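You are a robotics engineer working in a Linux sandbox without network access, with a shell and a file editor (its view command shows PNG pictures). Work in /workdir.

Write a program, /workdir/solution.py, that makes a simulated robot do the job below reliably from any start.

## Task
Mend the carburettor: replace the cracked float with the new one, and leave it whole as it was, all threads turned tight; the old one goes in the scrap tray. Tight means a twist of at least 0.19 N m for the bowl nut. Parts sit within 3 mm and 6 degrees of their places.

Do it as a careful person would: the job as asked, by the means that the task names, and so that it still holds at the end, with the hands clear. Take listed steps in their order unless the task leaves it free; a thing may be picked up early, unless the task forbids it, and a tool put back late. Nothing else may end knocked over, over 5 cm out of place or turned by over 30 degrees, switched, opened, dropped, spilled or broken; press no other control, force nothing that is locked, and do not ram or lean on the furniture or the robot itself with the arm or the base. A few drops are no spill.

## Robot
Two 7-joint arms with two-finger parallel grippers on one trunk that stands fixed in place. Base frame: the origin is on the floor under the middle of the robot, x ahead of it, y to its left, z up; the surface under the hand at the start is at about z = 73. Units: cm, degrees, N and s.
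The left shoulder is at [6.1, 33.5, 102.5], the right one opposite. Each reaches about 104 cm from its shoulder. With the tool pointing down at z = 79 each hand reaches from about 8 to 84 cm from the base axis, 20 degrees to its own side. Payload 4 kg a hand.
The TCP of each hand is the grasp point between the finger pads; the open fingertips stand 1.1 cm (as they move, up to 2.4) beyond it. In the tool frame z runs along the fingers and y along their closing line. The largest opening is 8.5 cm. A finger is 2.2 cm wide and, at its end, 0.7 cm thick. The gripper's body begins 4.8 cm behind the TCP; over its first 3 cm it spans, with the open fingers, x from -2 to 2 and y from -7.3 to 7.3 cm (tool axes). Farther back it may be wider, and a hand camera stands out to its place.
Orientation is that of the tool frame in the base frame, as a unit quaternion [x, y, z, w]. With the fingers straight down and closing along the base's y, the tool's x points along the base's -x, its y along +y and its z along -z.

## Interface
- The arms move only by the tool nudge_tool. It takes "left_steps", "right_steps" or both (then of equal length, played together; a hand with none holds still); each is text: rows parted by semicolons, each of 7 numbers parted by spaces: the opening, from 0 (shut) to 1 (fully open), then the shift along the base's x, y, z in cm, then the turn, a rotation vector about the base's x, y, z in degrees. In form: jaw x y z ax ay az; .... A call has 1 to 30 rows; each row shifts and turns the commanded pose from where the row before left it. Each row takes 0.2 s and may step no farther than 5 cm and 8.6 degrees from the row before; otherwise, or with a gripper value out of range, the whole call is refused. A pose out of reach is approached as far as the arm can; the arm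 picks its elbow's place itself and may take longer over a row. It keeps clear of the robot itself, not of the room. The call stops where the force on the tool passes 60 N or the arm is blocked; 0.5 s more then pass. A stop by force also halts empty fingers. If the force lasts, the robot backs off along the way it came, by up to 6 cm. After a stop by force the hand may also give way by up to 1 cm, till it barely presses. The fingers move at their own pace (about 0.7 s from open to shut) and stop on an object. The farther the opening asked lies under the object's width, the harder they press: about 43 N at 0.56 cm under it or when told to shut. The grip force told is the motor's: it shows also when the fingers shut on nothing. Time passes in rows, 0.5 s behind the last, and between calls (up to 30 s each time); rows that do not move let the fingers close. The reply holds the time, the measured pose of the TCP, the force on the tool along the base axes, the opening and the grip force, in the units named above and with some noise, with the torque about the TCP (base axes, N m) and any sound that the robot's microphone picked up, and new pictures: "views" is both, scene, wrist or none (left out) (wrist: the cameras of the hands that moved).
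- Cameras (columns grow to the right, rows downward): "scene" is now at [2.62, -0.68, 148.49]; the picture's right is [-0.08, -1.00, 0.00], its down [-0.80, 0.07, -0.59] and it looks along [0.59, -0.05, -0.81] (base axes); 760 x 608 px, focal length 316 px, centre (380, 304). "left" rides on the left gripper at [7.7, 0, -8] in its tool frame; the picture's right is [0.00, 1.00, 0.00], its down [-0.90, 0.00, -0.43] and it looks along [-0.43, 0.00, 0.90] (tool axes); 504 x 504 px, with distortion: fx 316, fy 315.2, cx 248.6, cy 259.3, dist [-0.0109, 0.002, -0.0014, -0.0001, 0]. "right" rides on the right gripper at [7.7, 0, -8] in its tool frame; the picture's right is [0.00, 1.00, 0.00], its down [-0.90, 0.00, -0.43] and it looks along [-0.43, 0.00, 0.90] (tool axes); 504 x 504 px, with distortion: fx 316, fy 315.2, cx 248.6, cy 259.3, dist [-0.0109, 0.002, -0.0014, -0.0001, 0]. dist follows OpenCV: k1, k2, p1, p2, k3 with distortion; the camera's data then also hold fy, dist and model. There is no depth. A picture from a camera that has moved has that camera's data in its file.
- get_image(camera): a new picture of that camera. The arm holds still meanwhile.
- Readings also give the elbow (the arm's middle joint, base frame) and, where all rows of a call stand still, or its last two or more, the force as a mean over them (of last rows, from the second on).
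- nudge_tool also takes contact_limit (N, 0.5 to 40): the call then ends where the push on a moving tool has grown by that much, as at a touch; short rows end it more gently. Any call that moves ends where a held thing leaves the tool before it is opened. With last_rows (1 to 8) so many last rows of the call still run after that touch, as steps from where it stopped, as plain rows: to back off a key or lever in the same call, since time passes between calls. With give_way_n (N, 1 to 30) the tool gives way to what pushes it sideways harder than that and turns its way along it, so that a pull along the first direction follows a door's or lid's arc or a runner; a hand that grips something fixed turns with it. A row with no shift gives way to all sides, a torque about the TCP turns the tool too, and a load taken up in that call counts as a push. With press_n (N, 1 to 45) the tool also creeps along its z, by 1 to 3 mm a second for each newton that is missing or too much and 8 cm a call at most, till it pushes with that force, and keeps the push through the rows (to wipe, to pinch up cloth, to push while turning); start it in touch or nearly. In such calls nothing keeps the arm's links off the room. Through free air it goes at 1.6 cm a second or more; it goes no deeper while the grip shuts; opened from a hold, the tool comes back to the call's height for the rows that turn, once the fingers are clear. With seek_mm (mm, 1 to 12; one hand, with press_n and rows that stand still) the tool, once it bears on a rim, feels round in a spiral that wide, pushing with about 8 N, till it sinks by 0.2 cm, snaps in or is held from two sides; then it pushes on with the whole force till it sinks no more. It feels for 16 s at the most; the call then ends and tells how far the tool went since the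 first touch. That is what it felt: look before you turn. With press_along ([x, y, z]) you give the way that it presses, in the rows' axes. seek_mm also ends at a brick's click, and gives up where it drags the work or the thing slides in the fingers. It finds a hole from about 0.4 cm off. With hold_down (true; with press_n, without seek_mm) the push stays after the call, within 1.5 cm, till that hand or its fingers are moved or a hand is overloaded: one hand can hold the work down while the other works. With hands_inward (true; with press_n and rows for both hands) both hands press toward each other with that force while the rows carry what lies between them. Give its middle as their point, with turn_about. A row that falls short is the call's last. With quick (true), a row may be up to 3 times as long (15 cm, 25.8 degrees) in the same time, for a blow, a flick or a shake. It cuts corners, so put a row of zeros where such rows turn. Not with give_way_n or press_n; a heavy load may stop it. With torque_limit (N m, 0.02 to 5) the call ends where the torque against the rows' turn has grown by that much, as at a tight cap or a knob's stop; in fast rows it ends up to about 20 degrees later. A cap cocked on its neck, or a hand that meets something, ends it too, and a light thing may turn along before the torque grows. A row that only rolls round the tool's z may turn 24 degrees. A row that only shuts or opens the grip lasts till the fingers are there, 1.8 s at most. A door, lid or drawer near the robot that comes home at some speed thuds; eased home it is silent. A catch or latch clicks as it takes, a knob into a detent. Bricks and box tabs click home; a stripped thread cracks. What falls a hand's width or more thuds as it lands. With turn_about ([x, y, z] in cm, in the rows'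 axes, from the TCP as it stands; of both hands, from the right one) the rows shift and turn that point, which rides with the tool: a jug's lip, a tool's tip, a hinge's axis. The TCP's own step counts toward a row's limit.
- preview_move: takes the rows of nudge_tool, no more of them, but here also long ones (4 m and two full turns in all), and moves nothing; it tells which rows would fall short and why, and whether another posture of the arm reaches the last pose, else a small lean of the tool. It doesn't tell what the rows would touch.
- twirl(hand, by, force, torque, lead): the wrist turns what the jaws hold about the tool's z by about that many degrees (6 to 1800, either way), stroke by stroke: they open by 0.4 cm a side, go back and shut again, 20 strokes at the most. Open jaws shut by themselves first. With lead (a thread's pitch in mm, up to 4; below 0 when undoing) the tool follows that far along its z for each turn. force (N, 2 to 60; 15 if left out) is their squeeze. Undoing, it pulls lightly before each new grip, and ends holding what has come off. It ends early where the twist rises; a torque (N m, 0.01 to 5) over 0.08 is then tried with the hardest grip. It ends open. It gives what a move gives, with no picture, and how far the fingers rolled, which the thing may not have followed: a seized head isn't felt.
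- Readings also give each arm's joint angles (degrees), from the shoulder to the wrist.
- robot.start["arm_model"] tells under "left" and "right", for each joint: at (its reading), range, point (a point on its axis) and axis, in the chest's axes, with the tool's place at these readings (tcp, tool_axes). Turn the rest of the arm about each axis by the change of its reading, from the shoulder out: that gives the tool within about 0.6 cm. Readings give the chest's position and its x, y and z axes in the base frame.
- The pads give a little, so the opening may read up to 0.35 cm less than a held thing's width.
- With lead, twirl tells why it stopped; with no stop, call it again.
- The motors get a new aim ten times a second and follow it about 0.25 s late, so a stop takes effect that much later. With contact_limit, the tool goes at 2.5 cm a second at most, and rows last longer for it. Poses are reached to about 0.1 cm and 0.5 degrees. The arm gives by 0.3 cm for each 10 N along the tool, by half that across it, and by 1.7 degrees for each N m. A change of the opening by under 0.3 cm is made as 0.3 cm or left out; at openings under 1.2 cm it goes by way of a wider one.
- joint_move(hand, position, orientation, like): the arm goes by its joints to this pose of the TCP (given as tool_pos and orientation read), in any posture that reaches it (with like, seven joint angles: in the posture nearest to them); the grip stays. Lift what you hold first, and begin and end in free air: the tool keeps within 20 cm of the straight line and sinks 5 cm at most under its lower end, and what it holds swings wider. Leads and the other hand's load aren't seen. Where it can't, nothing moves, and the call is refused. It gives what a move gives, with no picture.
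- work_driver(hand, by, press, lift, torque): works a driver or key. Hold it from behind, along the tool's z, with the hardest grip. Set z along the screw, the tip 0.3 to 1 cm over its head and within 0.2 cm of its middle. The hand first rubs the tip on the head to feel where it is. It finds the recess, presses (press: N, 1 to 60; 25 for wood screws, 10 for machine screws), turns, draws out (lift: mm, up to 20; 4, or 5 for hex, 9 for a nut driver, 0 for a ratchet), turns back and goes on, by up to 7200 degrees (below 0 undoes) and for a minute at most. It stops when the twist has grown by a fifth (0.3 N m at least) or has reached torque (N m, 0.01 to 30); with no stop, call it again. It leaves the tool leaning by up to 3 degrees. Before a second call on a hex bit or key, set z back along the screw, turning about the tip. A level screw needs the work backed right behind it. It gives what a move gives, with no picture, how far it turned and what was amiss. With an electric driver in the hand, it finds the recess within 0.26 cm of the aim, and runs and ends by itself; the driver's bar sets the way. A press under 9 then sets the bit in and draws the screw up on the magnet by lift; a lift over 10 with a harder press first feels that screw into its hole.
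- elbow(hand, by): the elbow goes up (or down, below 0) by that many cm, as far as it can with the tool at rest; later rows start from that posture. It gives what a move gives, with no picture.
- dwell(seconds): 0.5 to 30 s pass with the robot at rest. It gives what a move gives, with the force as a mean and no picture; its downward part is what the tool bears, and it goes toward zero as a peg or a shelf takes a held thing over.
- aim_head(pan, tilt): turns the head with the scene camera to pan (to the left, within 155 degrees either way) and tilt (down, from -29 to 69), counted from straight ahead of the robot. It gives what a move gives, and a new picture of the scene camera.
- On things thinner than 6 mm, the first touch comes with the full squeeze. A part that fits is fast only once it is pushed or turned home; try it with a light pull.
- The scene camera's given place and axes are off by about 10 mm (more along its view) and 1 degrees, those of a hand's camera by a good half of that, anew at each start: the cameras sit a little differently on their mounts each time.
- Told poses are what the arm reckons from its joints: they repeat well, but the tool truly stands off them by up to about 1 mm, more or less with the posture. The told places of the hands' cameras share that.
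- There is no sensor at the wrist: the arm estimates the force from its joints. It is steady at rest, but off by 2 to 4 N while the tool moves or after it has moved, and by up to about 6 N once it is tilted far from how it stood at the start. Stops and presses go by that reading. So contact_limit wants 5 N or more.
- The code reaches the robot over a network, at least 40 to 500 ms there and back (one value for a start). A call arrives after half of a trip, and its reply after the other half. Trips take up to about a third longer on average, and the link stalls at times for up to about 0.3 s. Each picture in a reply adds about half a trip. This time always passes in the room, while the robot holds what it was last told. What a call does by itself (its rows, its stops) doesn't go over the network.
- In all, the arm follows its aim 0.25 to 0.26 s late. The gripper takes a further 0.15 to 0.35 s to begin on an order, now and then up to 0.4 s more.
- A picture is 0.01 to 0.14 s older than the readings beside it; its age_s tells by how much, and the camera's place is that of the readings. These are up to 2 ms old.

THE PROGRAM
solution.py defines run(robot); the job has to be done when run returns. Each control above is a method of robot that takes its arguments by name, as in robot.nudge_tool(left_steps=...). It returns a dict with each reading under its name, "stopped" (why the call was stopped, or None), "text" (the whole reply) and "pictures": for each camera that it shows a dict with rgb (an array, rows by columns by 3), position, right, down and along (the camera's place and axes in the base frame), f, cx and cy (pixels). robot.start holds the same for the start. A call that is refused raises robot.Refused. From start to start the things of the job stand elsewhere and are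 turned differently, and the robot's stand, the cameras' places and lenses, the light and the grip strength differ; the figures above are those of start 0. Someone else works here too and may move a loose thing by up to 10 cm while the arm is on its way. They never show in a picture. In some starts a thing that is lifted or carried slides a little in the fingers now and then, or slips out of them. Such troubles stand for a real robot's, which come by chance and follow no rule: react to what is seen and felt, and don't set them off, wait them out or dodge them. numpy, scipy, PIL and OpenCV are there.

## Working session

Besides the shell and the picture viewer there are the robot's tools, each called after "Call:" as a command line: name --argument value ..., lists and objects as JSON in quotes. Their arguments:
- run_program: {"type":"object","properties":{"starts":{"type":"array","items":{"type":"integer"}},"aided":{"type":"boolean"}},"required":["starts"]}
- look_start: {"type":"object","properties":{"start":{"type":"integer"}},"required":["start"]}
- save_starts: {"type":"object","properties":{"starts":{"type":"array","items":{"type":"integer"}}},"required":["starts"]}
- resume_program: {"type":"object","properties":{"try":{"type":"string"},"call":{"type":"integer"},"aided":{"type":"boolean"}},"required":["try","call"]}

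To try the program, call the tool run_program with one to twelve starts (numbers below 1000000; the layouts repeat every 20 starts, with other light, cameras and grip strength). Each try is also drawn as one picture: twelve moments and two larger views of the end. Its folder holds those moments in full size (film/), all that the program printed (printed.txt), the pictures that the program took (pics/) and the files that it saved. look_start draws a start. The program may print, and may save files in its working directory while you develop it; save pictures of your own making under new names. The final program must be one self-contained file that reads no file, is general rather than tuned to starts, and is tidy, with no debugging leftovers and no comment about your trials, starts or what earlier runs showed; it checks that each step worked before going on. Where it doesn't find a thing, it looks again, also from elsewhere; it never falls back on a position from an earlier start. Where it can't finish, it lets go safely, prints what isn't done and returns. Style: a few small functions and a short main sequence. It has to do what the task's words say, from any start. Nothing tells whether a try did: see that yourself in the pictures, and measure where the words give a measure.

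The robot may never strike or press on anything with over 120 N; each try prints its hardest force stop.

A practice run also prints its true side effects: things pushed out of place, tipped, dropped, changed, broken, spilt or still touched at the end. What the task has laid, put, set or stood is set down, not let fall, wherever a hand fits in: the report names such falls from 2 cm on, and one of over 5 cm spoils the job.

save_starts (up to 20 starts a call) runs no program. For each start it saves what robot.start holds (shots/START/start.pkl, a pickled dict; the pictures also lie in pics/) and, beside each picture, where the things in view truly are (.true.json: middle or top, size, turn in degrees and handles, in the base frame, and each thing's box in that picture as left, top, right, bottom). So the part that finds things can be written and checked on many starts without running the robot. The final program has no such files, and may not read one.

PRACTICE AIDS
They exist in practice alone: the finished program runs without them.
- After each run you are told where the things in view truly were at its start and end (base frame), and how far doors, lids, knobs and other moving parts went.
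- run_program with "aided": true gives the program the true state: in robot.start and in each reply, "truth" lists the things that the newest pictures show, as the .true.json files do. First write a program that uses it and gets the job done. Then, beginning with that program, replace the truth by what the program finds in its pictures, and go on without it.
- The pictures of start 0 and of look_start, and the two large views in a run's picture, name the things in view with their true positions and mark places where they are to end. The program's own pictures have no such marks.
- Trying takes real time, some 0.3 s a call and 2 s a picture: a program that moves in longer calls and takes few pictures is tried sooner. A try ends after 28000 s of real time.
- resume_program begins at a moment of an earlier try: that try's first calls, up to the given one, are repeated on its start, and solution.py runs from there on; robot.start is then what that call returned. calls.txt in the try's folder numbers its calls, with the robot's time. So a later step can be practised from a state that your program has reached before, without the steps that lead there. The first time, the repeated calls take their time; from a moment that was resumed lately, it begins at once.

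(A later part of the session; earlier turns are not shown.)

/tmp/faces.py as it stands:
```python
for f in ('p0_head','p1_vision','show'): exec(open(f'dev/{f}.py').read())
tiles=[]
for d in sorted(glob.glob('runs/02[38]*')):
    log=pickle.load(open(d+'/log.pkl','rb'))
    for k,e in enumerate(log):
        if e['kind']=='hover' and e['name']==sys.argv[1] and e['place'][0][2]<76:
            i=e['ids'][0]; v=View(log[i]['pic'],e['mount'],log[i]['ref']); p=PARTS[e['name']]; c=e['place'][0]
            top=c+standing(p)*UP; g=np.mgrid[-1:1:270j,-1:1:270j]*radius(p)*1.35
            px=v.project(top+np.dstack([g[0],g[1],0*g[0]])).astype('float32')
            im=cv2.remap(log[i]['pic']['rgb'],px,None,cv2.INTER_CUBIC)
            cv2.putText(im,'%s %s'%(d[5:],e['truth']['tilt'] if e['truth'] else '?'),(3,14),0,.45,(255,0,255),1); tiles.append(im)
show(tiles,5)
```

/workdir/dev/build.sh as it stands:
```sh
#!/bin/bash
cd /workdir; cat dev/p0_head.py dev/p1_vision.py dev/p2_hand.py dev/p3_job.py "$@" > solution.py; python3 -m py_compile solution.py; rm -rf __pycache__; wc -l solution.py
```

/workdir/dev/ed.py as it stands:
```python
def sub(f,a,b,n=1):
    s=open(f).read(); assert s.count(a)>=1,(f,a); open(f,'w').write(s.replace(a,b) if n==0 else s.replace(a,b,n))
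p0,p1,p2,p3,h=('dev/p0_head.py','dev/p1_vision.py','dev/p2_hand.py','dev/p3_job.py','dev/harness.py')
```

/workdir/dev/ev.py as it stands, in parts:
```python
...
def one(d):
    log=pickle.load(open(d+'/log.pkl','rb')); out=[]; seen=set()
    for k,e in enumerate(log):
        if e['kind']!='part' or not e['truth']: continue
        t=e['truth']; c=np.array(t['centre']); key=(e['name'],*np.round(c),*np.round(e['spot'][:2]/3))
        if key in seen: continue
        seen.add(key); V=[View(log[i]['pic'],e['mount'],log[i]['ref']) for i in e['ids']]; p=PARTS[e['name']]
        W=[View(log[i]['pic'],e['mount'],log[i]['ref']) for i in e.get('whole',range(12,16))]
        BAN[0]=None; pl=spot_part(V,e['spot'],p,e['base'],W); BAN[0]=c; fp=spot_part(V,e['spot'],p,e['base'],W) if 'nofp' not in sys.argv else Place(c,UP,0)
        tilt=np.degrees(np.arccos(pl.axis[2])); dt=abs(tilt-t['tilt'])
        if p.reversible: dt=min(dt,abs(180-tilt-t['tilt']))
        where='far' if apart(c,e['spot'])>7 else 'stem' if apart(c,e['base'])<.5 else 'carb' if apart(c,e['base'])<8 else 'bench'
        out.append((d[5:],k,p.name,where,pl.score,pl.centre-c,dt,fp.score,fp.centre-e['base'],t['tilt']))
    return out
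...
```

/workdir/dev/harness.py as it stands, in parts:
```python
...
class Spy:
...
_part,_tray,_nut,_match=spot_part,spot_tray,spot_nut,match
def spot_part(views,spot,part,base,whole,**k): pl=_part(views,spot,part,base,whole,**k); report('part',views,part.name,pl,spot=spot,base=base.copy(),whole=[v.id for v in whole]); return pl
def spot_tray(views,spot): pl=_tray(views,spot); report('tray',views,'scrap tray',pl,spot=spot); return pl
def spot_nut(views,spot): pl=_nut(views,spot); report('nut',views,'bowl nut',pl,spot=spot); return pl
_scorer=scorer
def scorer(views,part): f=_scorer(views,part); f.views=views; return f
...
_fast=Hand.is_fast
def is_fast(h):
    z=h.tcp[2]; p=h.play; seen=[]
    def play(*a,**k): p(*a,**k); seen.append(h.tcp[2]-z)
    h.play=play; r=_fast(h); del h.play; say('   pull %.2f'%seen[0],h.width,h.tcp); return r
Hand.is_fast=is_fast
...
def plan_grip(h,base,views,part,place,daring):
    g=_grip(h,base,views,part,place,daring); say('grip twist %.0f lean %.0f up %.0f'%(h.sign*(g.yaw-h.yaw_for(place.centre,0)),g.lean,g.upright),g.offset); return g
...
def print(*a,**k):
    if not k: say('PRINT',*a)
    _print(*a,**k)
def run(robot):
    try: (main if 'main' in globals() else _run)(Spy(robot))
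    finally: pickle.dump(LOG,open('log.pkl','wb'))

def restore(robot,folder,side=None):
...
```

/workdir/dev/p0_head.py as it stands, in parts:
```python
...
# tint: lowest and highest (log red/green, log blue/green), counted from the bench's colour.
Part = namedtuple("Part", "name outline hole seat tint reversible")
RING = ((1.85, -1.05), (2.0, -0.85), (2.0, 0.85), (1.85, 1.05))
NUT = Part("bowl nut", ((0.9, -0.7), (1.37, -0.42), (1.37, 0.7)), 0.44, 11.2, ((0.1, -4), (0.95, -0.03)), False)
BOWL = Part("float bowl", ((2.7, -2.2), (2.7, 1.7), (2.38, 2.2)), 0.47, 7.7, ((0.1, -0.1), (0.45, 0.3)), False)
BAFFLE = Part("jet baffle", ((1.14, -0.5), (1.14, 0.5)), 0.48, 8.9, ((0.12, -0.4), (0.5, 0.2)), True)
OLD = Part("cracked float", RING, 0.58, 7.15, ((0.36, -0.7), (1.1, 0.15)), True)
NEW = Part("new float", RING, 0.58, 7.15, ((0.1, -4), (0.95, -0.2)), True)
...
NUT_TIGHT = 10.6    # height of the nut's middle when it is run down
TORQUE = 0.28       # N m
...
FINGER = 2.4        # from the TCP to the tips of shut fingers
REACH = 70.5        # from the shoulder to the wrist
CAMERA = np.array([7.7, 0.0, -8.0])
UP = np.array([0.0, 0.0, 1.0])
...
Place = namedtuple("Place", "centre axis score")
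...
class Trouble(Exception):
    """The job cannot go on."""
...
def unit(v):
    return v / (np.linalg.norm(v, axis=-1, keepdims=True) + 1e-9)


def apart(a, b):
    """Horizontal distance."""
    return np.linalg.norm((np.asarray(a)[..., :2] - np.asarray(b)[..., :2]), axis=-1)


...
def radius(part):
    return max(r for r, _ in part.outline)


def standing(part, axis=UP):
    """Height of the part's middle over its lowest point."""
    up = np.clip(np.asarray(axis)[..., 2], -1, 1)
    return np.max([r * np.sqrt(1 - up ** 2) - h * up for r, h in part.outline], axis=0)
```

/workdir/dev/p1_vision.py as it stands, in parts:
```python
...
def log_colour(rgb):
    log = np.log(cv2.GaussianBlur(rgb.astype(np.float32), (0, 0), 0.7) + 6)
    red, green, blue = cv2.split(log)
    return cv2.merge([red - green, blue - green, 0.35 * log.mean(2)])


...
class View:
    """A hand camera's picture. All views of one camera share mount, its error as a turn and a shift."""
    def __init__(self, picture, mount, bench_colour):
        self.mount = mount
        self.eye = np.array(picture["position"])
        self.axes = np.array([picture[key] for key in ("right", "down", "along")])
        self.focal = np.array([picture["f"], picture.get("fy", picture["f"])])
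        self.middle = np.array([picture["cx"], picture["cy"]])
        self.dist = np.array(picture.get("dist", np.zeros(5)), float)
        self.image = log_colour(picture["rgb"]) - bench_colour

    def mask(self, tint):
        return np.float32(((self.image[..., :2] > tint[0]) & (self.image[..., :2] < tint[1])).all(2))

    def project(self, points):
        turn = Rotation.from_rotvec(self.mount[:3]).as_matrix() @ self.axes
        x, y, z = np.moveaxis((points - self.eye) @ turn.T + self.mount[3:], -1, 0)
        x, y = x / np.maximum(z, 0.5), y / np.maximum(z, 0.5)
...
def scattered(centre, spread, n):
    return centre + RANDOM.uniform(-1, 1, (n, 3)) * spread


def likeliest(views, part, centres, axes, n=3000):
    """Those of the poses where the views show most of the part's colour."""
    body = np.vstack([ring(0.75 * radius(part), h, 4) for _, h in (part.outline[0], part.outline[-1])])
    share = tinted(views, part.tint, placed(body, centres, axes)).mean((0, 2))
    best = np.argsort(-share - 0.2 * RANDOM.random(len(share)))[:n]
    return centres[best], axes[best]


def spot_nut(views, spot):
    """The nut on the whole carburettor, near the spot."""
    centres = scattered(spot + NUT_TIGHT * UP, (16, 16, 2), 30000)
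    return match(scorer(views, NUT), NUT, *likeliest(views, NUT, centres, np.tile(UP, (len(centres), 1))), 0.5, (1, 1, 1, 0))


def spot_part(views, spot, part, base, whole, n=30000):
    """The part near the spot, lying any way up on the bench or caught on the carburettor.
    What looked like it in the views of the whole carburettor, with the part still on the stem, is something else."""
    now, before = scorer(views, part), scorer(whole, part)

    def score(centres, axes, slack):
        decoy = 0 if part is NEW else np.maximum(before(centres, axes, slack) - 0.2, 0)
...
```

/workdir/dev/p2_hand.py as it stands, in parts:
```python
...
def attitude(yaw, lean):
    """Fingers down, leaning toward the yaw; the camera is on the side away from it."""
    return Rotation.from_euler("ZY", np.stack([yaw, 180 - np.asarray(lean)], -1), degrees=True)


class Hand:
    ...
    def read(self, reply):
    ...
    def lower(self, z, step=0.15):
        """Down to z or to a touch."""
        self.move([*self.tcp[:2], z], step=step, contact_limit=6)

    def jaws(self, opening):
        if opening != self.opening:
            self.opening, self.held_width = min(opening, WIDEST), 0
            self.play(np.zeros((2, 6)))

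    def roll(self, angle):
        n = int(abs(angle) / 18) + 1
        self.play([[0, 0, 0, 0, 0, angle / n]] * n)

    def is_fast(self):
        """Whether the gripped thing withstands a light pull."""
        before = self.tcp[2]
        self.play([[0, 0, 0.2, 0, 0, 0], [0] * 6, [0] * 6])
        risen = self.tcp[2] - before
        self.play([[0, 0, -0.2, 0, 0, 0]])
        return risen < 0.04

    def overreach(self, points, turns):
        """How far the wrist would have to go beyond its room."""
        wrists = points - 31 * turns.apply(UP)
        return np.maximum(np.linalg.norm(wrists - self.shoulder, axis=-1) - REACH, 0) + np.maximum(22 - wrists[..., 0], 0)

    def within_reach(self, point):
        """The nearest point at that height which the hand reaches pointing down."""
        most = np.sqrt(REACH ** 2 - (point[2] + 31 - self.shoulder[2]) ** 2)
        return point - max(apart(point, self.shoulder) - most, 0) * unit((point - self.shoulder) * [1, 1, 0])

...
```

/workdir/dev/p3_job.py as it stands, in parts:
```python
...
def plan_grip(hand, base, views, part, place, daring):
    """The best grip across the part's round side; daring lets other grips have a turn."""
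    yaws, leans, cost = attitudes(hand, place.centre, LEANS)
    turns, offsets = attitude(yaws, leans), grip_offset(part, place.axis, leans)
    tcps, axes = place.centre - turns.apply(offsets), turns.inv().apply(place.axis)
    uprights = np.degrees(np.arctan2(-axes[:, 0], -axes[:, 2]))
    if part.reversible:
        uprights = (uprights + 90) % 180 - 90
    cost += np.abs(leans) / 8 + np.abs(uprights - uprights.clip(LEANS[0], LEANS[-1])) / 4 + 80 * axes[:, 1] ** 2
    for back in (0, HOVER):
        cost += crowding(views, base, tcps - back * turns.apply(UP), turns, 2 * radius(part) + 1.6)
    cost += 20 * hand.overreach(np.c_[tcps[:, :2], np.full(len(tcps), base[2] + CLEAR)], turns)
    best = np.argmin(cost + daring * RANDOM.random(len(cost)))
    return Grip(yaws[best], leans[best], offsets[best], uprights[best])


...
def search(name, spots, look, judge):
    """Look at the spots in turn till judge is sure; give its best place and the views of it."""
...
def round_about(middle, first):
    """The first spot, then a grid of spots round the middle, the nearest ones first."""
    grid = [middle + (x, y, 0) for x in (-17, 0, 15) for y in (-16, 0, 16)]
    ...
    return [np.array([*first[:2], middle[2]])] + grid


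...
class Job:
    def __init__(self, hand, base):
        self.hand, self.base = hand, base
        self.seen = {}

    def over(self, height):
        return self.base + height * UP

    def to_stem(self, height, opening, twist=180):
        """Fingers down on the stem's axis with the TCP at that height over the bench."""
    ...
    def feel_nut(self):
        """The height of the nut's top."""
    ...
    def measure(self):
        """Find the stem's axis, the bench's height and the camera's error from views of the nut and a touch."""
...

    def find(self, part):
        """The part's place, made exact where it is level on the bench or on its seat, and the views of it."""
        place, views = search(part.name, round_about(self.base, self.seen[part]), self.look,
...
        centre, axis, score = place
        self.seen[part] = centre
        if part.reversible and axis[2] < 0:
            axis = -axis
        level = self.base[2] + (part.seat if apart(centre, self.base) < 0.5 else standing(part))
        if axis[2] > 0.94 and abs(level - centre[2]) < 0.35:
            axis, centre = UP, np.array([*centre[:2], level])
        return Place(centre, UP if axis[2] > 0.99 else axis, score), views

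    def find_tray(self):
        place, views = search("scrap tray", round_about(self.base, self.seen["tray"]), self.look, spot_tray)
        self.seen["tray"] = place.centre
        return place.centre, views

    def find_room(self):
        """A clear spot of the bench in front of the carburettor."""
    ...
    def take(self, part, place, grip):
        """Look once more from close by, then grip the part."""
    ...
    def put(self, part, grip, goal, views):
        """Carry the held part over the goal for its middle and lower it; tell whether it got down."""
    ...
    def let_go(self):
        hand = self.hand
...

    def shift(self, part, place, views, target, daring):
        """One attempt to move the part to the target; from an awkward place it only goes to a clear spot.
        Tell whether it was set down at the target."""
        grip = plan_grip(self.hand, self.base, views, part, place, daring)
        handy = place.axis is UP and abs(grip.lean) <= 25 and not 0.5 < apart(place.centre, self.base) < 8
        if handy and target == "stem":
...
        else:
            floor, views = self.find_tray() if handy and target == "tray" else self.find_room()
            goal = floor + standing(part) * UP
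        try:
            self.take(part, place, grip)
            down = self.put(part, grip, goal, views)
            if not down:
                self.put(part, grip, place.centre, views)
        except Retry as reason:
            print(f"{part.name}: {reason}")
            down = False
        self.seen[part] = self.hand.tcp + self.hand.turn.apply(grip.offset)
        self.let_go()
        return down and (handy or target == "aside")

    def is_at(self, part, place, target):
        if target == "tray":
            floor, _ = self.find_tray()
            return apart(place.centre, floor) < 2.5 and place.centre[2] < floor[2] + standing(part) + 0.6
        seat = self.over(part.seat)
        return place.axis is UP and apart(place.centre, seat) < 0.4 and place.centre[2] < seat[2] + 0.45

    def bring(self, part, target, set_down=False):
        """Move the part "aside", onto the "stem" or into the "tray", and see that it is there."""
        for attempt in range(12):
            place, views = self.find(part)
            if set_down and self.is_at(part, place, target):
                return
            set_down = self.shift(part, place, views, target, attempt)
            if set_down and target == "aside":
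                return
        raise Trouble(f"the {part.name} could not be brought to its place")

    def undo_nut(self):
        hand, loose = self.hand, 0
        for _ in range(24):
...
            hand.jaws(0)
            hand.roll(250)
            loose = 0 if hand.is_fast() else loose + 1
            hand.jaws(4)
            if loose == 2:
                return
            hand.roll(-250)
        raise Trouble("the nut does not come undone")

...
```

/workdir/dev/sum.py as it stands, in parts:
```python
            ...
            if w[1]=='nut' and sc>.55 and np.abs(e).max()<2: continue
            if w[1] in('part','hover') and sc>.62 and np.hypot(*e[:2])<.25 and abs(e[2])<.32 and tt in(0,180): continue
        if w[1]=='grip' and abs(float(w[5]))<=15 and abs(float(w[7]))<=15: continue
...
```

```bash
cd /workdir && python3 /tmp/faces.py "new float"; python3 - <<'E'
import pickle
log=pickle.load(open('runs/028_start3/log.pkl','rb'))
print({str(e['truth']['new float']) for e in log if e['kind']=='view' and 'new float' in e['truth']}.__len__())
print([ (k,e['truth']['new float']['tilt']) for k,e in enumerate(log) if e['kind']=='view' and 'new float' in e['truth']][-6:])
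E
ls shots | head -3; ls shots/0 shots/0/pics 2>/dev/null
```

```text
2
[(110, 0), (112, 0), (114, 0), (126, 0), (127, 0), (128, 0)]
0
1
10
shots/0:
pics
start.pkl

shots/0/pics:
000_left.json
000_left.png
000_left.true.json
000_right.json
000_right.png
000_right.true.json
000_scene.json
000_scene.png
000_scene.true.json
```

View /tmp/m.png

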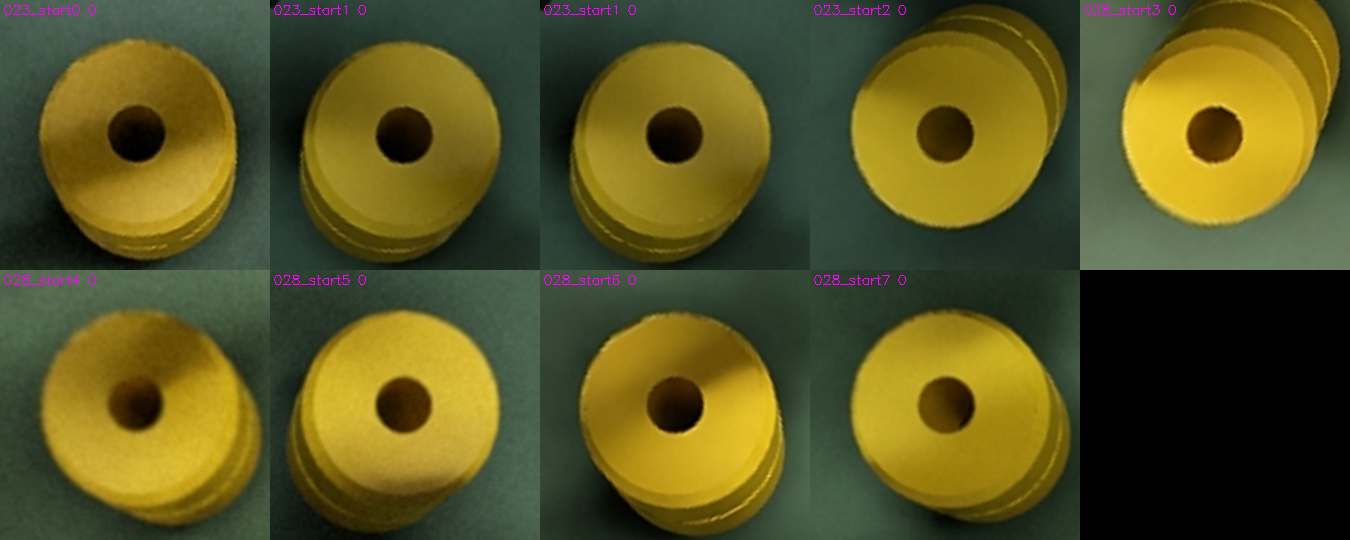

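```bash
cd /workdir && awk '$2>=866 && $2<=990' runs/028_start6/calls.log | cut -c1-260 | sed -E 's/ F \[[^]]*\] T \[[^]]*\]//; s/ +/ /g' | grep -v "^.* \[0. 0. 0. 0. 0. 0.\]" | head -50; python3 - <<'E'
import pickle
s=pickle.load(open('shots/0/start.pkl','rb'))
for side in ('left','right'):
    m=s['arm_model'][side]
    print(side, {k:v for k,v in m.items() if k!='joints'} if isinstance(m,dict) else '')
    for j in (m['joints'] if isinstance(m,dict) and 'joints' in m else m): print(j)
E
```

```text
373 866 nudge 2 j4.34 [ 0.41 -0.07 -0. 1.79 1.23 -14.41] {} -> [47.55 -5.81 89.98] yaw 117 z [-0.26 0.51] w 4.32 q7 -58.9 
374 868 nudge 6 j4.34 [ 0.21 0.1 -10.68 0.09 0.07 -0.15] {} -> [47.77 -5.68 79.29] yaw 117 z [-0.26 0.51] w 4.32 q7 -50.7 
376 870 nudge 1 j4.34 [-0.32 0.69 -0.81 -0.01 -0.08 0.25] {} -> [47.4 -5.01 78.49] yaw 117 z [-0.26 0.51] w 4.32 q7 -50.3 
377 874 nudge 12 j4.34 [-0.86 1.8 -2.88 0.09 0.07 -0.15] {'contact_limit': 8} -> [46.66 -3.28 75.55] yaw 117 z [-0.26 0.51] w 4.32 q7 -49.1 
379 877 nudge 3 j0.00 [ 0.39 -0.77 1.73 -0.01 0.02 0. ] {} -> [46.98 -4.04 77.34] yaw 117 z [-0.26 0.51] w 2.72 q7 -50.0 
380 878 nudge 4 j0.00 [ 0. 0. 10.79 -0.01 0.02 0. ] {} -> [47.01 -4.03 88.14] yaw 117 z [-0.26 0.51] w 2.72 q7 -58.6 
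381 883 nudge 18 j0.00 [ -1.42 -6.94 -0.01 -22.85 -77.2 92.3 ] {} -> [ 45.7 -10.4 88.16] yaw -159 z [0.67 0.26] w 2.72 q7 -45.9 
382 885 nudge 2 j0.00 [-0.11 -0.57 -0.03 3.85 -8.41 8.88] {} -> [ 45.73 -10.43 88.16] yaw -159 z [0.68 0.26] w 2.72 q7 -32.5 
383 888 nudge 3 j0.00 [-0.77 6.42 -0.03 3.93 -7.6 16.39] {} -> [45.01 -3.99 88.24] yaw -143 z [0.65 0.49] w 2.72 q7 46.6 
384 890 nudge 3 j0.00 [-0.05 -0.02 -8.85 0.17 0.13 0. ] {} -> [44.83 -3.94 79.3 ] yaw -142 z [0.65 0.5 ] w 2.72 q7 90.2 
385 895 nudge 23 j0.00 [ 0. 0. -5.51 0.03 0.03 0. ] {'contact_limit': 6} -> [44.9 -3.96 75.25] yaw -142 z [0.65 0.5 ] w 2.72 q7 91.2 stopped in row 20 (right hand): the force on the tool changed by as much as
387 899 nudge 5 j3.72 [ 0. 0. 13.68 -0.02 -0.01 0. ] {} -> [44.88 -3.96 88.92] yaw -142 z [0.65 0.5 ] w 3.71 q7 78.0 
389 902 nudge 1 j8.50 [ 0. 0. 0.99 -0.02 -0.01 0. ] {} -> [44.87 -3.99 89.93] yaw -143 z [0.65 0.5 ] w 8.51 q7 78.1 
390 908 nudge 19 j8.50 [ -0.55 1.53 0. -42.87 -9.42 129.81] {} -> [44.32 -2.51 89.99] yaw -13 z [ 0. -0.] w 8.51 q7 102.3 
392 913 nudge 16 j8.50 [ 3.31 1.08 -0.06 0.16 0.06 -119.96] {} -> [47.71 -1.29 89.94] yaw -133 z [ 0.01 -0. ] w 8.51 q7 2.0 
394 917 nudge 16 j8.50 [ -0.84 -3.52 -0.01 0.24 0.3 -119.84] {} -> [46.9 -4.8 89.93] yaw 107 z [0.01 0. ] w 8.51 q7 -98.2 
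396 923 nudge 2 j8.50 [-3.13 -2.19 0. -0.23 0.46 0.48] {} -> [43.76 -7.02 89.99] yaw 108 z [-0. -0.] w 8.51 q7 -97.6 
398 928 nudge 16 j8.50 [ 0.76 3.41 -0.06 0.09 -0.06 119.82] {} -> [44.51 -3.69 89.93] yaw -132 z [ 0. -0.] w 8.51 q7 2.7 
400 932 nudge 16 j8.50 [ -3.3 -0.96 0. 0.1 0.09 119.68] {} -> [41.21 -4.6 89.9 ] yaw -13 z [0.01 0. ] w 8.51 q7 101.7 
403 939 nudge 20 j4.34 [ 2.38 -2.04 0.03 42.89 8.74 -131.61] {} -> [43.39 -6.53 89.91] yaw -135 z [0.55 0.55] w 4.35 q7 49.1 
404 941 nudge 6 j4.34 [ 0.21 -0.1 -11.21 2.62 -2.96 -9.58] {} -> [43.69 -6.44 89.03] yaw -135 z [0.55 0.55] w 4.35 q7 81.4 
406 944 nudge 1 j5.35 [ 0. 0. 0. -0.21 -0.21 0. ] {} -> [43.7 -6.42 89.05] yaw -135 z [0.55 0.54] w 5.38 q7 81.6 
408 947 nudge 1 j8.50 [0. 0. 0.88 0. 0. 0. ] {} -> [43.69 -6.4 89.93] yaw -135 z [0.55 0.54] w 8.51 q7 81.8 
409 953 nudge 18 j8.50 [ -1.39 1. 0. -40.27 -10.95 121.29] {} -> [42.22 -5.27 89.99] yaw -14 z [-0.01 -0. ] w 8.51 q7 104.0 
411 958 nudge 17 j8.50 [ 3.41 0.82 -0.06 -0.11 -0.12 -120.08] {} -> [45.6 -4.47 89.95] yaw -134 z [-0. -0.] w 8.51 q7 3.9 
413 962 nudge 16 j8.50 [ -0.81 -3.34 -0.02 0.01 -0.08 -119.89] {} -> [44.84 -7.84 89.92] yaw 106 z [-0. 0.] w 8.51 q7 -96.0 
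415 967 nudge 1 j8.50 [-1.07 0.85 0.01 -0.16 -0.02 1.63] {} -> [43.78 -7.01 89.93] yaw 108 z [-0. -0.01] w 8.51 q7 -96.7 
417 972 nudge 16 j8.50 [ 0.74 3.4 0. 0.18 0.01 119.82] {} -> [44.61 -3.65 89.97] yaw -132 z [-0. -0.] w 8.51 q7 3.9 
419 976 nudge 16 j8.50 [ -3.4 -1. -0.04 0.05 -0.01 119.83] {} -> [41.23 -4.63 89.98] yaw -13 z [-0. 0.] w 8.51 q7 103.3 
422 984 nudge 20 j4.34 [ 2.38 -2.04 -0.03 42.75 8.69 -131.72] {} -> [43.65 -6.38 89.98] yaw -136 z [0.56 0.54] w 4.32 q7 78.9 
423 985 nudge 6 j4.34 [ -0.06 -0.26 -11.31 2.36 -2.72 -8.42] {} -> [43.76 -6.38 89.57] yaw -136 z [0.56 0.54] w 4.32 q7 79.9 
425 988 nudge 1 j5.32 [ 0. 0. 0. -0.08 -0.07 0. ] {} -> [43.71 -6.3 89.57] yaw -136 z [0.56 0.54] w 5.31 q7 79.8 
left {'at': [7.36, 18.6, -29.59, 78.49, 9.33, 84.91, 143.94], 'range': [[-175.0, 175.0], [-126.0, 126.0], [-175.0, 175.0], [2.0, 145.0], [-175.0, 175.0], [-117.0, 117.0], [-175.0, 175.0]], 'point': [[6.0, 33.0, -12.84], [6.07, 33.53, 0.0], [12.81, 33.31, 19.94], [19.09, 31.93, 39.98], [35.45, 19.09, 38.35], [43.93, 12.81, 37.48], [44.04, 12.79, 20.73]], 'axis': [[0.0, 0.0, -1.0], [0.1282, 0.9918, 0.0], [0.3164, -0.0409, 0.9478], [0.5755, 0.8025, -0.1575], [0.8021, -0.5915, -0.0827], [0.5938, 0.8046, 0.004], [0.0072, -0.0003, -1.0]], 'slides': [False, False, False, False, False, False, False], 'tcp': [44.14, 12.79, 6.53], 'tool_axes': [[-1.0, 0.0065, -0.0072], [0.0065, 1.0, -0.0003], [0.0072, -0.0003, -1.0]]}
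at
range
point
axis
slides
tcp
tool_axes
right {'at': [-36.9, 25.12, -83.98, 85.1, 25.01, 91.81, 134.37], 'range': [[-175.0, 175.0], [-126.0, 126.0], [-175.0, 175.0], [2.0, 145.0], [-175.0, 175.0], [-117.0, 117.0], [-175.0, 175.0]], 'point': [[6.0, -33.0, -12.84], [5.68, -33.43, 0.0], [12.44, -39.3, 19.05], [19.16, -44.27, 38.37], [33.32, -28.99, 39.32], [40.72, -21.42, 39.67], [40.73, -21.4, 22.93]], 'axis': [[0.0, 0.0, 1.0], [0.6005, 0.7996, 0.0], [-0.3395, 0.2549, -0.9054], [-0.657, 0.6246, 0.4222], [-0.6997, -0.7137, -0.033], [-0.7141, 0.7001, -0.0005], [-0.0014, -0.0007, 1.0]], 'slides': [False, False, False, False, False, False, False], 'tcp': [40.75, -21.39, 8.72], 'tool_axes': [[-1.0, 0.001, -0.0014], [0.001, 1.0, 0.0007], [0.0014, 0.0007, -1.0]]}
at
range
point
axis
slides
tcp
tool_axes
```

```bash
cd /workdir && grep -h " nut [0-9]" runs/028_start{3,5,7}/dev.txt | cut -c1-110; python3 - <<'E'
import pickle,cv2,numpy as np
T=[]
for r,ids in (('028_start3',(0,1,3,4)),('028_start7',(0,1,3,4)),('028_start5',(0,1)),('028_start4',(3,4))):
    log=pickle.load(open(f'runs/{r}/log.pkl','rb'))
    T+=[cv2.resize(log[i]['pic']['rgb'],(340,340),interpolation=cv2.INTER_AREA) for i in ids]
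cv2.imwrite('/tmp/m.png',np.vstack([np.hstack(T[i:i+4]) for i in (0,4,8)])[...,::-1])
E
```

```text
   9 nut 2 bowl nut 0.30 [63.11 14.48 85.54] tilt 0 err [ 3.91 19.48  1.94] 0
  13 nut 5 bowl nut 0.29 [61.61 20.02 83.82] tilt 0 err [ 2.41 25.02  0.22] 0
  18 nut 8 bowl nut 0.60 [59.55 -5.3  82.84] tilt 0 err [ 0.35 -0.3  -0.76] 0
  24 nut 11 bowl nut 0.35 [70.71 -8.59 82.92] tilt 0 err [11.51 -3.59 -0.68] 0
  36 nut 14 bowl nut 0.76 [58.92 -5.17 83.18] tilt 0 err [-0.28 -0.17 -0.42] 0
  41 nut 17 bowl nut 0.46 [71.83 -5.15 81.69] tilt 0 err [12.63 -0.15 -1.91] 0
 250 part 29 bowl nut 0.91 [59.15 -4.83 84.16] tilt 4 err [-0.05  0.07 -0.04] 0
 274 hover 34 bowl nut 0.90 [59.15 -4.85 84.17] tilt 0 err [-0.05  0.05 -0.03] 0
  10 nut 2 bowl nut 0.57 [46.89  1.97 79.6 ] tilt 0 err [-12.31  -3.03  -4.  ] 0
  16 nut 5 bowl nut 0.76 [59.87  4.86 84.63] tilt 0 err [ 0.67 -0.14  1.03] 0
 282 part 17 bowl nut 0.92 [59.38  5.05 84.2 ] tilt 1 err [ 0.18  0.05 -0.  ] 0
 306 hover 22 bowl nut 0.91 [59.4   5.07 84.19] tilt 0 err [ 0.2   0.07 -0.01] 0
 937 part 130 bowl nut 0.92 [47.86 11.25 73.7 ] tilt 3 err [0.16 0.05 0.  ] 0
 952 hover 132 bowl nut 0.93 [47.88 11.27 73.69] tilt 0 err [ 0.18  0.07 -0.01] 0
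 985 part 136 bowl nut 0.92 [59.35  5.04 84.19] tilt 2 err [ 0.15  0.04 -0.01] 0
   9 nut 2 bowl nut 0.47 [49.03 -5.8  85.66] tilt 0 err [-10.17  -0.8    2.06] 0
  14 nut 5 bowl nut 0.47 [46.73 -8.58 85.83] tilt 0 err [-12.47  -3.58   2.23] 0
  19 nut 8 bowl nut 0.85 [58.85 -4.34 83.24] tilt 0 err [-0.35  0.66 -0.36] 0
  25 nut 11 bowl nut 0.48 [50.54 -3.73 85.91] tilt 0 err [-8.66  1.27  2.31] 0
  37 nut 14 bowl nut 0.85 [59.93 -4.95 83.77] tilt 0 err [0.73 0.05 0.17] 0
  43 nut 17 bowl nut 0.63 [59.88 -5.01 83.64] tilt 0 err [ 0.68 -0.01  0.04] 0
 255 part 29 bowl nut 0.91 [59.16 -4.99 84.21] tilt 3 err [-0.04  0.01  0.01] 0
 277 hover 34 bowl nut 0.91 [59.15 -4.98 84.21] tilt 0 err [-0.05  0.02  0.01] 0
 758 part 112 bowl nut 0.66 [ 47.52 -11.    73.71] tilt 12 err [ 0.02 -0.1   0.01] 0
 770 hover 114 bowl nut 0.93 [ 47.45 -10.89  73.71] tilt 0 err [-0.05  0.01  0.01] 0
 802 part 118 bowl nut 0.92 [59.18 -4.96 84.22] tilt 1 err [-0.02  0.04  0.02] 0
```

View /tmp/m.png

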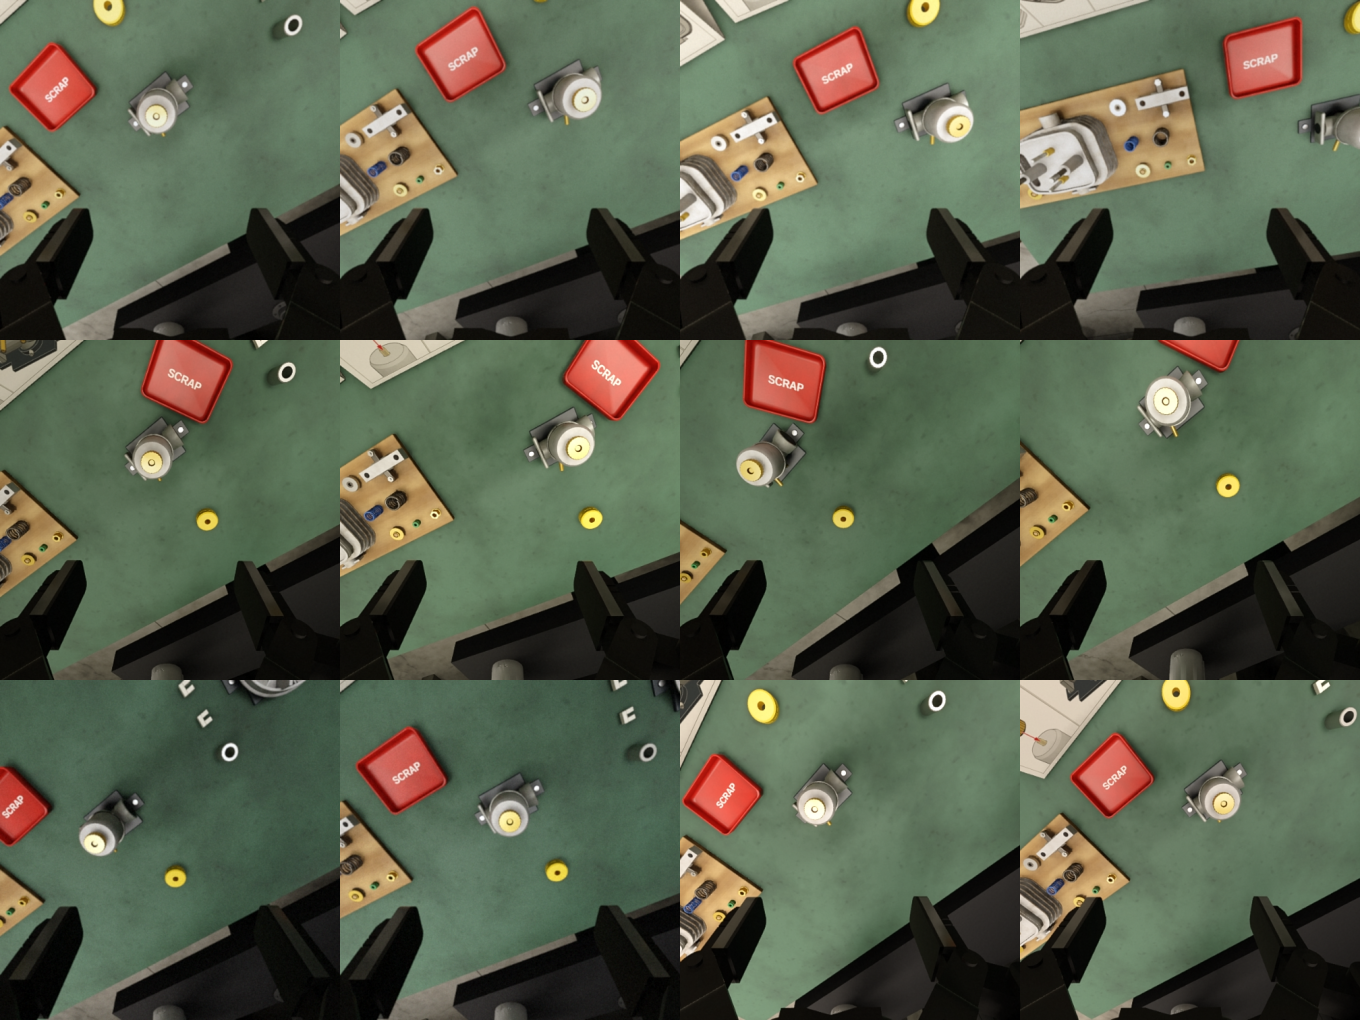

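```bash
cd /workdir && python3 - <<'E'
exec(open('dev/ed.py').read())
sub(p1,'''        self.image = log_colour(picture["rgb"]) - bench_colour

    def mask(self, tint):
        return np.float32(((self.image[..., :2] > tint[0]) & (self.image[..., :2] < tint[1])).all(2))
''','''        self.image = log_colour(picture["rgb"]) - bench_colour
        self.glare = picture["rgb"][..., :2].min(2) > 225

    def mask(self, tint):
        """Where the picture has that colour; glare may be brass."""
        within = ((self.image[..., :2] > tint[0]) & (self.image[..., :2] < tint[1])).all(2)
        return np.float32(np.maximum(within, 0.8 * self.glare * (tint is NUT.tint)))
''')
s=open(p1).read(); a=s.index('def spot_nut'); b=s.index('def spot_part')
s=s[:a]+'''def spot_nut(views, spot):
    """The nut on top of the bowl, near the spot."""
    nut, bowl = scorer(views, NUT), scorer(views, BOWL)

    def score(centres, axes, slack):
        return 1.2 * np.sqrt(nut(centres, axes, slack) * bowl(centres - (NUT_TIGHT - BOWL.seat) * UP, axes, slack))

    centres = scattered(spot + NUT_TIGHT * UP, (16, 16, 2), 30000)
    return match(score, NUT, *likeliest(views, NUT, centres, np.tile(UP, (len(centres), 1))), 0.5, (1, 1, 1, 0))


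'''+s[b:]
open(p1,'w').write(s)
E
cat > dev/evn.py <<'E'
import os; os.environ['OMP_NUM_THREADS']=os.environ['OPENBLAS_NUM_THREADS']='1'
for f in ('p0_head','p1_vision','show'): exec(open(f'dev/{f}.py').read())
cv2.setNumThreads(1)
from multiprocessing import Pool
_m=match; BAN=[None]
def match(sc,*a): return _m(lambda c,x,s: sc(c,x,s)*(1 if BAN[0] is None else apart(c,BAN[0])>4),*a)
def one(d):
    log=pickle.load(open(d+'/log.pkl','rb')); out=''
    for k,e in enumerate(log[:25]):
        if e['kind']!='nut' or not e['truth']: continue
        V=[View(log[i]['pic'],e['mount'],log[i]['ref']) for i in e['ids']]; c=np.array(e['truth']['centre'])
        BAN[0]=None; p=spot_nut(V,e['spot']); BAN[0]=c; f=spot_nut(V,e['spot'])
        out+=' %.2f/%.2f(%.1f)'%(p.score,f.score,np.linalg.norm(p.centre-c))
    return d[5:]+out
with Pool(2) as P: print('\n'.join(P.map(one,[d for a in sys.argv[1:] for d in sorted(glob.glob(f'runs/{a}*'))],1)))
E
time python3 dev/evn.py 023 028
```

```text
023_start0 0.58/0.15(0.3) 0.63/0.08(0.2) 0.66/0.14(1.3)
023_start1 0.74/0.35(1.1) 0.72/0.11(1.1)
023_start2 0.70/0.17(1.2) 0.67/0.10(1.2) 0.67/0.14(0.4) 0.71/0.09(0.3)
028_start3 0.54/0.15(1.0) 0.19/0.19(26.8) 0.63/0.15(0.7) 0.53/0.10(0.8) 0.73/0.10(0.4) 0.62/0.11(0.5)
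028_start4 0.68/0.20(1.3) 0.65/0.14(1.5) 0.63/0.20(1.0) 0.62/0.11(1.0)
028_start5 0.71/0.06(1.2) 0.72/0.23(1.2)
028_start6 0.67/0.16(0.5) 0.67/0.10(0.5) 0.72/0.10(0.8) 0.70/0.08(1.0)
028_start7 0.65/0.16(0.8) 0.69/0.15(0.8) 0.69/0.16(0.8) 0.67/0.08(0.7) 0.74/0.07(0.8) 0.70/0.10(0.7)
real	1m29.886s
user	2m16.816s
sys	0m28.345s
```

```bash
cd /workdir && python3 - <<'E'
exec(open('dev/ed.py').read())
sub(p0,'"name outline hole seat tint reversible"','"name outline hole seat tint"')
sub(p0,', False)\n',')\n',0); sub(p0,', True)\n',')\n',0)
sub(p2,'''    def is_fast(self):
        """Whether the gripped thing withstands a light pull."""
        before = self.tcp[2]
        self.play([[0, 0, 0.2, 0, 0, 0], [0] * 6, [0] * 6])
        risen = self.tcp[2] - before
        self.play([[0, 0, -0.2, 0, 0, 0]])
        return risen < 0.04
''','''    def is_fast(self, pull):
        """Whether the gripped thing stays put when the hand tries to rise that far."""
        before = self.tcp[2]
        self.play([[0, 0, pull, 0, 0, 0], [0] * 6, [0] * 6])
        risen = self.tcp[2] - before
        self.play([[0, 0, -pull, 0, 0, 0]])
        return risen < pull / 4
''')
sub(p2,'''        """How far the wrist would have to go beyond its room."""
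        wrists = points - 31 * turns.apply(UP)
        return np.maximum(np.linalg.norm(wrists - self.shoulder, axis=-1) - REACH, 0) + np.maximum(22 - wrists[..., 0], 0)
''','''        """How far the wrist would be too far out, too near the body or too nearly straight."""
        fingers = turns.apply(UP)
        arm = points - WRIST * fingers - self.shoulder
        length, outward = np.linalg.norm(arm, axis=1), (unit(arm * [1, 1, 0]) * fingers).sum(1)
        return np.maximum([length - REACH, 32 - length, 16 - arm[:, 0], 3 * (outward - 0.55)], 0).sum(0)
''')
sub(p2,'point[2] + 31 -','point[2] + WRIST -')
sub(p0,'REACH = 70.5 ','WRIST = 31          # from the wrist to the TCP\nREACH = 70.5 ')
sub(p3,'''    if part.reversible:
        uprights = (uprights + 90) % 180 - 90
''','')
sub(p3,'''        self.seen = {}
''','''        self.seen = {}
        self.facing = dict.fromkeys((NUT, BOWL, BAFFLE, OLD, NEW), UP)
        self.daring = 0
''')
s=open(p3).read()
def rep(a,b,new):
    global s
    i=s.index(a); j=s.index(b,i); s=s[:i]+new+s[j:]
rep('    def find(self, part):','    def find_tray','''    def find(self, part):
        """The part's place, made exact where it is level on the bench or on its seat, and the views of it.
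        Where its two faces look alike, it is taken to face as it was left."""
        place, views = search(part.name, round_about(self.base, self.seen[part]), self.look,
                              lambda views, spot: spot_part(views, spot, part, self.base, self.whole))
        centre, axis, score = place
        self.seen[part] = centre
        telling = part is BOWL or (part is NUT and abs(axis[2]) < 0.7)
        if not telling and axis @ self.facing[part] < 0:
            axis = -axis
        level = self.base[2] + (part.seat if apart(centre, self.base) < 0.5 else standing(part))
        if abs(axis[2]) > 0.94 and abs(level - centre[2]) < 0.35:
            axis, centre = np.sign(axis[2]) * UP, np.array([*centre[:2], level])
        return Place(centre, UP if axis[2] > 0.99 else axis, score), views

''')
rep('    def shift(self','    def is_at','''    def shift(self, part, place, views, target):
        """One attempt to move the part to the target; from an awkward place it only goes to a clear spot,
        turned toward upright. Tell whether it was set down at the target."""
        hand = self.hand
        grip = plan_grip(hand, self.base, views, part, place, self.daring)
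        handy = place.axis[2] == 1 and abs(grip.lean) <= 25 and not 0.5 < apart(place.centre, self.base) < 8
        if handy and target == "stem":
            goal = self.over(part.seat)
        else:
            floor, views = self.find_tray() if handy and target == "tray" else self.find_room()
            goal = floor + standing(part) * UP
        try:
            self.take(part, place, grip)
            down = self.put(part, grip, goal, views)
            if not down:
                self.put(part, grip, place.centre, views)
        except Retry as reason:
            print(f"{part.name}: {reason}")
            down = False
        self.seen[part] = hand.tcp + hand.turn.apply(grip.offset)
        self.facing[part] = (hand.turn * attitude(grip.yaw, grip.lean).inv()).apply(place.axis)
        self.daring = 0 if down else self.daring + 2
        self.let_go()
        return down and (handy or target == "aside")

''')
s=s.replace('return place.axis is UP and apart','return place.axis[2] == 1 and apart').replace('for attempt in range(12):','for _ in range(14):').replace('views, target, attempt)','views, target)')
rep('    def undo_nut(self):','def run(robot)','''    def holds(self, part, height, pull):
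        """Whether the part on the stem, gripped with the TCP at that height, withstands a light pull."""
        hand, opening = self.hand, 2 * radius(part) + 1.3
        self.to_stem(height, opening)
        hand.jaws(0)
        fast = hand.width > radius(part) and hand.is_fast(pull)
        hand.jaws(opening)
        return fast

    def undo_nut(self):
        hand, loose = self.hand, 0
        for _ in range(24):
            self.to_stem(NUT_TIGHT + 1.9, 4, 165 - 125 * hand.sign)
            hand.jaws(0)
            hand.roll(250)
            loose = 0 if hand.is_fast(0.35) else loose + 1
            hand.jaws(4)
            if loose == 2:
                return
            hand.roll(-250)
        raise Trouble("the nut does not come undone")

    def press_baffle(self):
        """Push the baffle home with the fingertips on both sides of the stem; tell whether it holds."""
        hand, top = self.hand, BAFFLE.seat + standing(BAFFLE) + FINGER
        for extra in (0, 0.3):
            self.to_stem(top + 2.5, 1.4)
            hand.lower(self.base[2] + top - 0.5)
            hand.play(np.zeros((10, 6)), press_n=45)
            hand.play([[0, 0, -extra / 3, 0, 0, 0]] * 3)
            hand.play([[0, 0, 1, 0, 0, 0]] * 5)
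            self.to_stem(top + 2.5, 1.4)
            if self.holds(BAFFLE, BAFFLE.seat + 2, 0.2):
                return True
        return False

    def tighten_nut(self):
        """Run the nut down till the torque is reached twice running, then turn on till the hardest grip slides.
        Tell whether it is tight and as low as it was; if not, leave it loose."""
        hand, reached = self.hand, 0
        for _ in range(8):
            self.to_stem(NUT_TIGHT + 2.2, 4, 165)
            hand.read(hand.robot.twirl(hand=hand.side, by=1080, force=30, lead=1, torque=TORQUE))
            reached = reached + 1 if "torque asked for" in hand.stopped else 0
            if reached == 2:
                self.to_stem(NUT_TIGHT + 1.9, 4, 165)
                hand.jaws(0)
                hand.play([[0, 0, 0, 0, 0, -2]] * 25)
                self.let_go()
                if self.feel_nut() < self.nut_top + 0.15:
                    return True
                break
            if not reached and not self.holds(NUT, NUT_TIGHT + 1.9, 0.35):
                return False
        self.undo_nut()
        return False

    def fit(self, part, fasten):
        """Put the part on the stem and fasten it; if it takes no hold, turn it over and try again."""
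        for _ in range(4):
            self.bring(part, "stem")
            if fasten():
                return
            print(f"{part.name}: it takes no hold this way up")
            self.facing[part] = -UP
        raise Trouble(f"the {part.name} could not be fastened")

    def mend(self):
        self.measure()
        self.undo_nut()
        for part in (NUT, BOWL, BAFFLE):
            self.bring(part, "aside")
        self.bring(OLD, "tray")
        self.bring(NEW, "stem")
        self.fit(BAFFLE, self.press_baffle)
        self.bring(BOWL, "stem")
        self.fit(NUT, self.tighten_nut)
        self.bring(OLD, "tray", set_down=True)


''')
open(p3,'w').write(s)
sub(h,'def is_fast(h):','def is_fast(h,pull):'); sub(h,'r=_fast(h);','r=_fast(h,pull);')
sub('dev/ev.py','if p.reversible: dt','if p is not BOWL: dt')
sub('dev/sum.py',"and tt in(0,180): continue","and tt==0 and not ('bowl' in l and 'nut' not in l and int(m[2])>20): continue")
E
awk '$2>=780 && $2<=784' runs/028_start3/calls.txt
cat > dev/x.py <<'E'
def main(robot):
    hand,job=restore(robot,'028_start3')
    job.seen[NUT]=np.array([46.1,-5.2,73.7]); job.seen[BOWL]=np.array([47.5,1.9,75.2])
    try:
        job.fit(BAFFLE,job.press_baffle)
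        job.facing[BOWL]=-UP
        job.bring(BOWL,'stem')
        job.fit(NUT,job.tighten_nut)
    except Trouble as e: print(e)
E
dev/build.sh dev/harness.py dev/x.py
```

```text
392 781.5 s nudge_tool
393 781.6 s get_image
828 solution.py
```

Call:
resume_program --try "028_start3" --call 393 --aided true

```text
start 3: the program ran to its end; ended at 1462 s after 247 calls; force stops 0; side effects: none; picture: runs/029_start3/film.png
truly, at the start (base frame, cm): new float middle [73.7, -7.5, 74.0], turned 100.0 degrees; float bowl middle [59.2, -5.0, 80.7], turned -90.0 degrees; bowl nut middle [59.2, -5.0, 83.6], turned -90.0 degrees; scrap tray top [71.2, 7.0, 73.4], turned -90.0 degrees; variator boss middle [56.7, -26.0, 74.9], turned -90.0 degrees; plate slide middle [62.2, -25.8, 73.8], turned -90.0 degrees; plate slide middle [66.7, -25.8, 73.8], turned -90.0 degrees; flange nut middle [57.9, 21.0, 74.8], turned -90.0 degrees; stem seal middle [57.9, 25.5, 74.8], turned -90.0 degrees; plate slide middle [71.2, -25.8, 73.8], turned -90.0 degrees; spring seat middle [57.9, 30.3, 75.2], turned -90.0 degrees; outer valve spring middle [63.6, 25.0, 75.9], turned -90.0 degrees; roller weight middle [56.7, -50.0, 74.7], turned -90.0 degrees; inner valve spring middle [63.6, 30.3, 75.9], turned -90.0 degrees; roller weight middle [61.7, -50.0, 74.7], turned -90.0 degrees; rocker carrier middle [69.5, 23.2, 75.1], turned -90.0 degrees
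truly, at the end (base frame, cm): float bowl middle [59.2, -4.9, 80.7], turned -97.0 degrees; bowl nut middle [59.2, -5.0, 83.6], turned -113.0 degrees; cracked float middle [70.8, 6.9, 74.4], turned -87.0 degrees; scrap tray top [71.2, 7.0, 73.4], turned -90.0 degrees; scrap tray middle [71.2, 7.0, 74.2], turned -90.0 degrees; variator boss middle [56.7, -26.0, 74.9], turned -90.0 degrees; plate slide middle [62.2, -25.8, 73.8], turned -90.0 degrees; plate slide middle [66.7, -25.8, 73.8], turned -90.0 degrees; plate slide middle [71.2, -25.8, 73.8], turned -90.0 degrees; flange nut middle [57.9, 21.0, 74.8], turned -90.0 degrees; leaflet middle [90.8, -4.1, 86.3], turned -96.0 degrees; outer valve spring middle [63.6, 25.0, 75.9], turned -90.0 degrees; rocker carrier middle [69.5, 23.2, 75.1], turned -90.0 degrees; stem seal middle [57.9, 25.5, 74.8], turned -90.0 degrees; inner valve spring middle [63.6, 30.3, 75.9], turned -90.0 degrees; spring seat middle [57.9, 30.3, 75.2], turned -90.0 degrees
jet baffle: it takes no hold this way up
```

```bash
cd /workdir && cat runs/029_start3/dev.txt | cut -c1-140
```

```text
 792 part 9 jet baffle 0.73 [59.17 -4.82 81.92] tilt 9 err [-0.03  0.08  0.02] 179
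 792 grip twist 180 lean 0 up 0 [0.   0.   1.99]
 802 hover 11 jet baffle 0.72 [59.1  -4.9  81.87] tilt 0 err [-0.1   0.   -0.03] 179
 822    stop nudge_tool stopped in row 2 (right hand): it sank and bears again, or is held from two sides; the commanded pose is now t
 822 put jet baffle True miss [-0.06 -0.11 -0.05] lean -2
 839 part 15 jet baffle 0.72 [59.21 -4.9  81.97] tilt 7 err [0.01 0.1  0.07] 179
 865    pull 0.23 2.21 [59.16 -4.92 83.89]
 887    pull 0.22 2.24 [59.2  -4.93 83.84]
 889 PRINT jet baffle: it takes no hold this way up
 904 part 19 jet baffle 0.72 [59.18 -4.84 81.95] tilt 6 err [-0.02  0.06  0.05] 179
 904 grip twist 110 lean 35 up -145 [0.57 0.   2.27]
 923 hover 24 jet baffle 0.65 [59.24 -4.95 81.87] tilt 180 err [ 0.04 -0.05 -0.03] 179
 939 put jet baffle True miss [-0.01  0.02  0.98] lean -55
 956 part 28 jet baffle 0.80 [ 47.68 -12.32  74.18] tilt 91 err [-0.02  0.08  0.08] 90
 956 grip twist 130 lean 25 up -64 [0.42 0.   1.67]
 975 hover 33 jet baffle 0.76 [ 47.73 -12.27  74.18] tilt 89 err [0.03 0.13 0.08] 90
 993 put jet baffle True miss [ 0.09 -0.08  1.22] lean -55
1010 part 37 jet baffle 0.88 [ 46.67 -15.02  73.62] tilt 6 err [-0.03  0.08  0.12] 0
1010 grip twist 180 lean 0 up 0 [0.   0.   1.99]
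1020 hover 39 jet baffle 0.90 [ 46.62 -15.14  73.47] tilt 0 err [-0.08 -0.04 -0.03] 0
1037 put jet baffle True miss [ 0.   -0.08  0.14] lean 0
1055 part 43 jet baffle 0.74 [59.21 -4.86 82.08] tilt 9 err [0.01 0.14 0.08] 0
1083    pull 0.00 2.21 [59.15 -4.97 83.85]
1099 part 47 float bowl 0.79 [47.47  1.96 75.24] tilt 0 err [-0.03  0.06  0.04] 0
1099 grip twist 180 lean 0 up 0 [0.   0.   1.32]
1110 hover 49 float bowl 0.80 [47.49  1.94 75.17] tilt 0 err [-0.01  0.04 -0.03] 0
1147 put float bowl True miss [0.08 0.01 0.36] lean -0
1164 part 53 float bowl 0.73 [59.17 -4.85 80.65] tilt 2 err [-0.03  0.05 -0.05] 0
1177 part 57 bowl nut 0.86 [45.99 -5.2  73.73] tilt 6 err [-0.11  0.    0.03] 0
1177 grip twist 180 lean 0 up 0 [0.   0.   1.79]
1188 hover 59 bowl nut 0.93 [46.01 -5.21 73.67] tilt 0 err [-0.09 -0.01 -0.03] 0
1201 put bowl nut True miss [0.13 0.   0.05] lean -0
1218 part 63 bowl nut 0.91 [59.17 -4.91 84.18] tilt 1 err [-0.03  0.09 -0.02] 0
1306    pull 0.00 2.73 [59.09 -5.01 85.48]
1385    pull 0.00 2.76 [59.11 -5.01 85.36]
1418    stop twirl the twist at the wrist rose to the torque asked for
1438    stop twirl the twist at the wrist rose to the torque asked for
1462 nut top 84.27
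```

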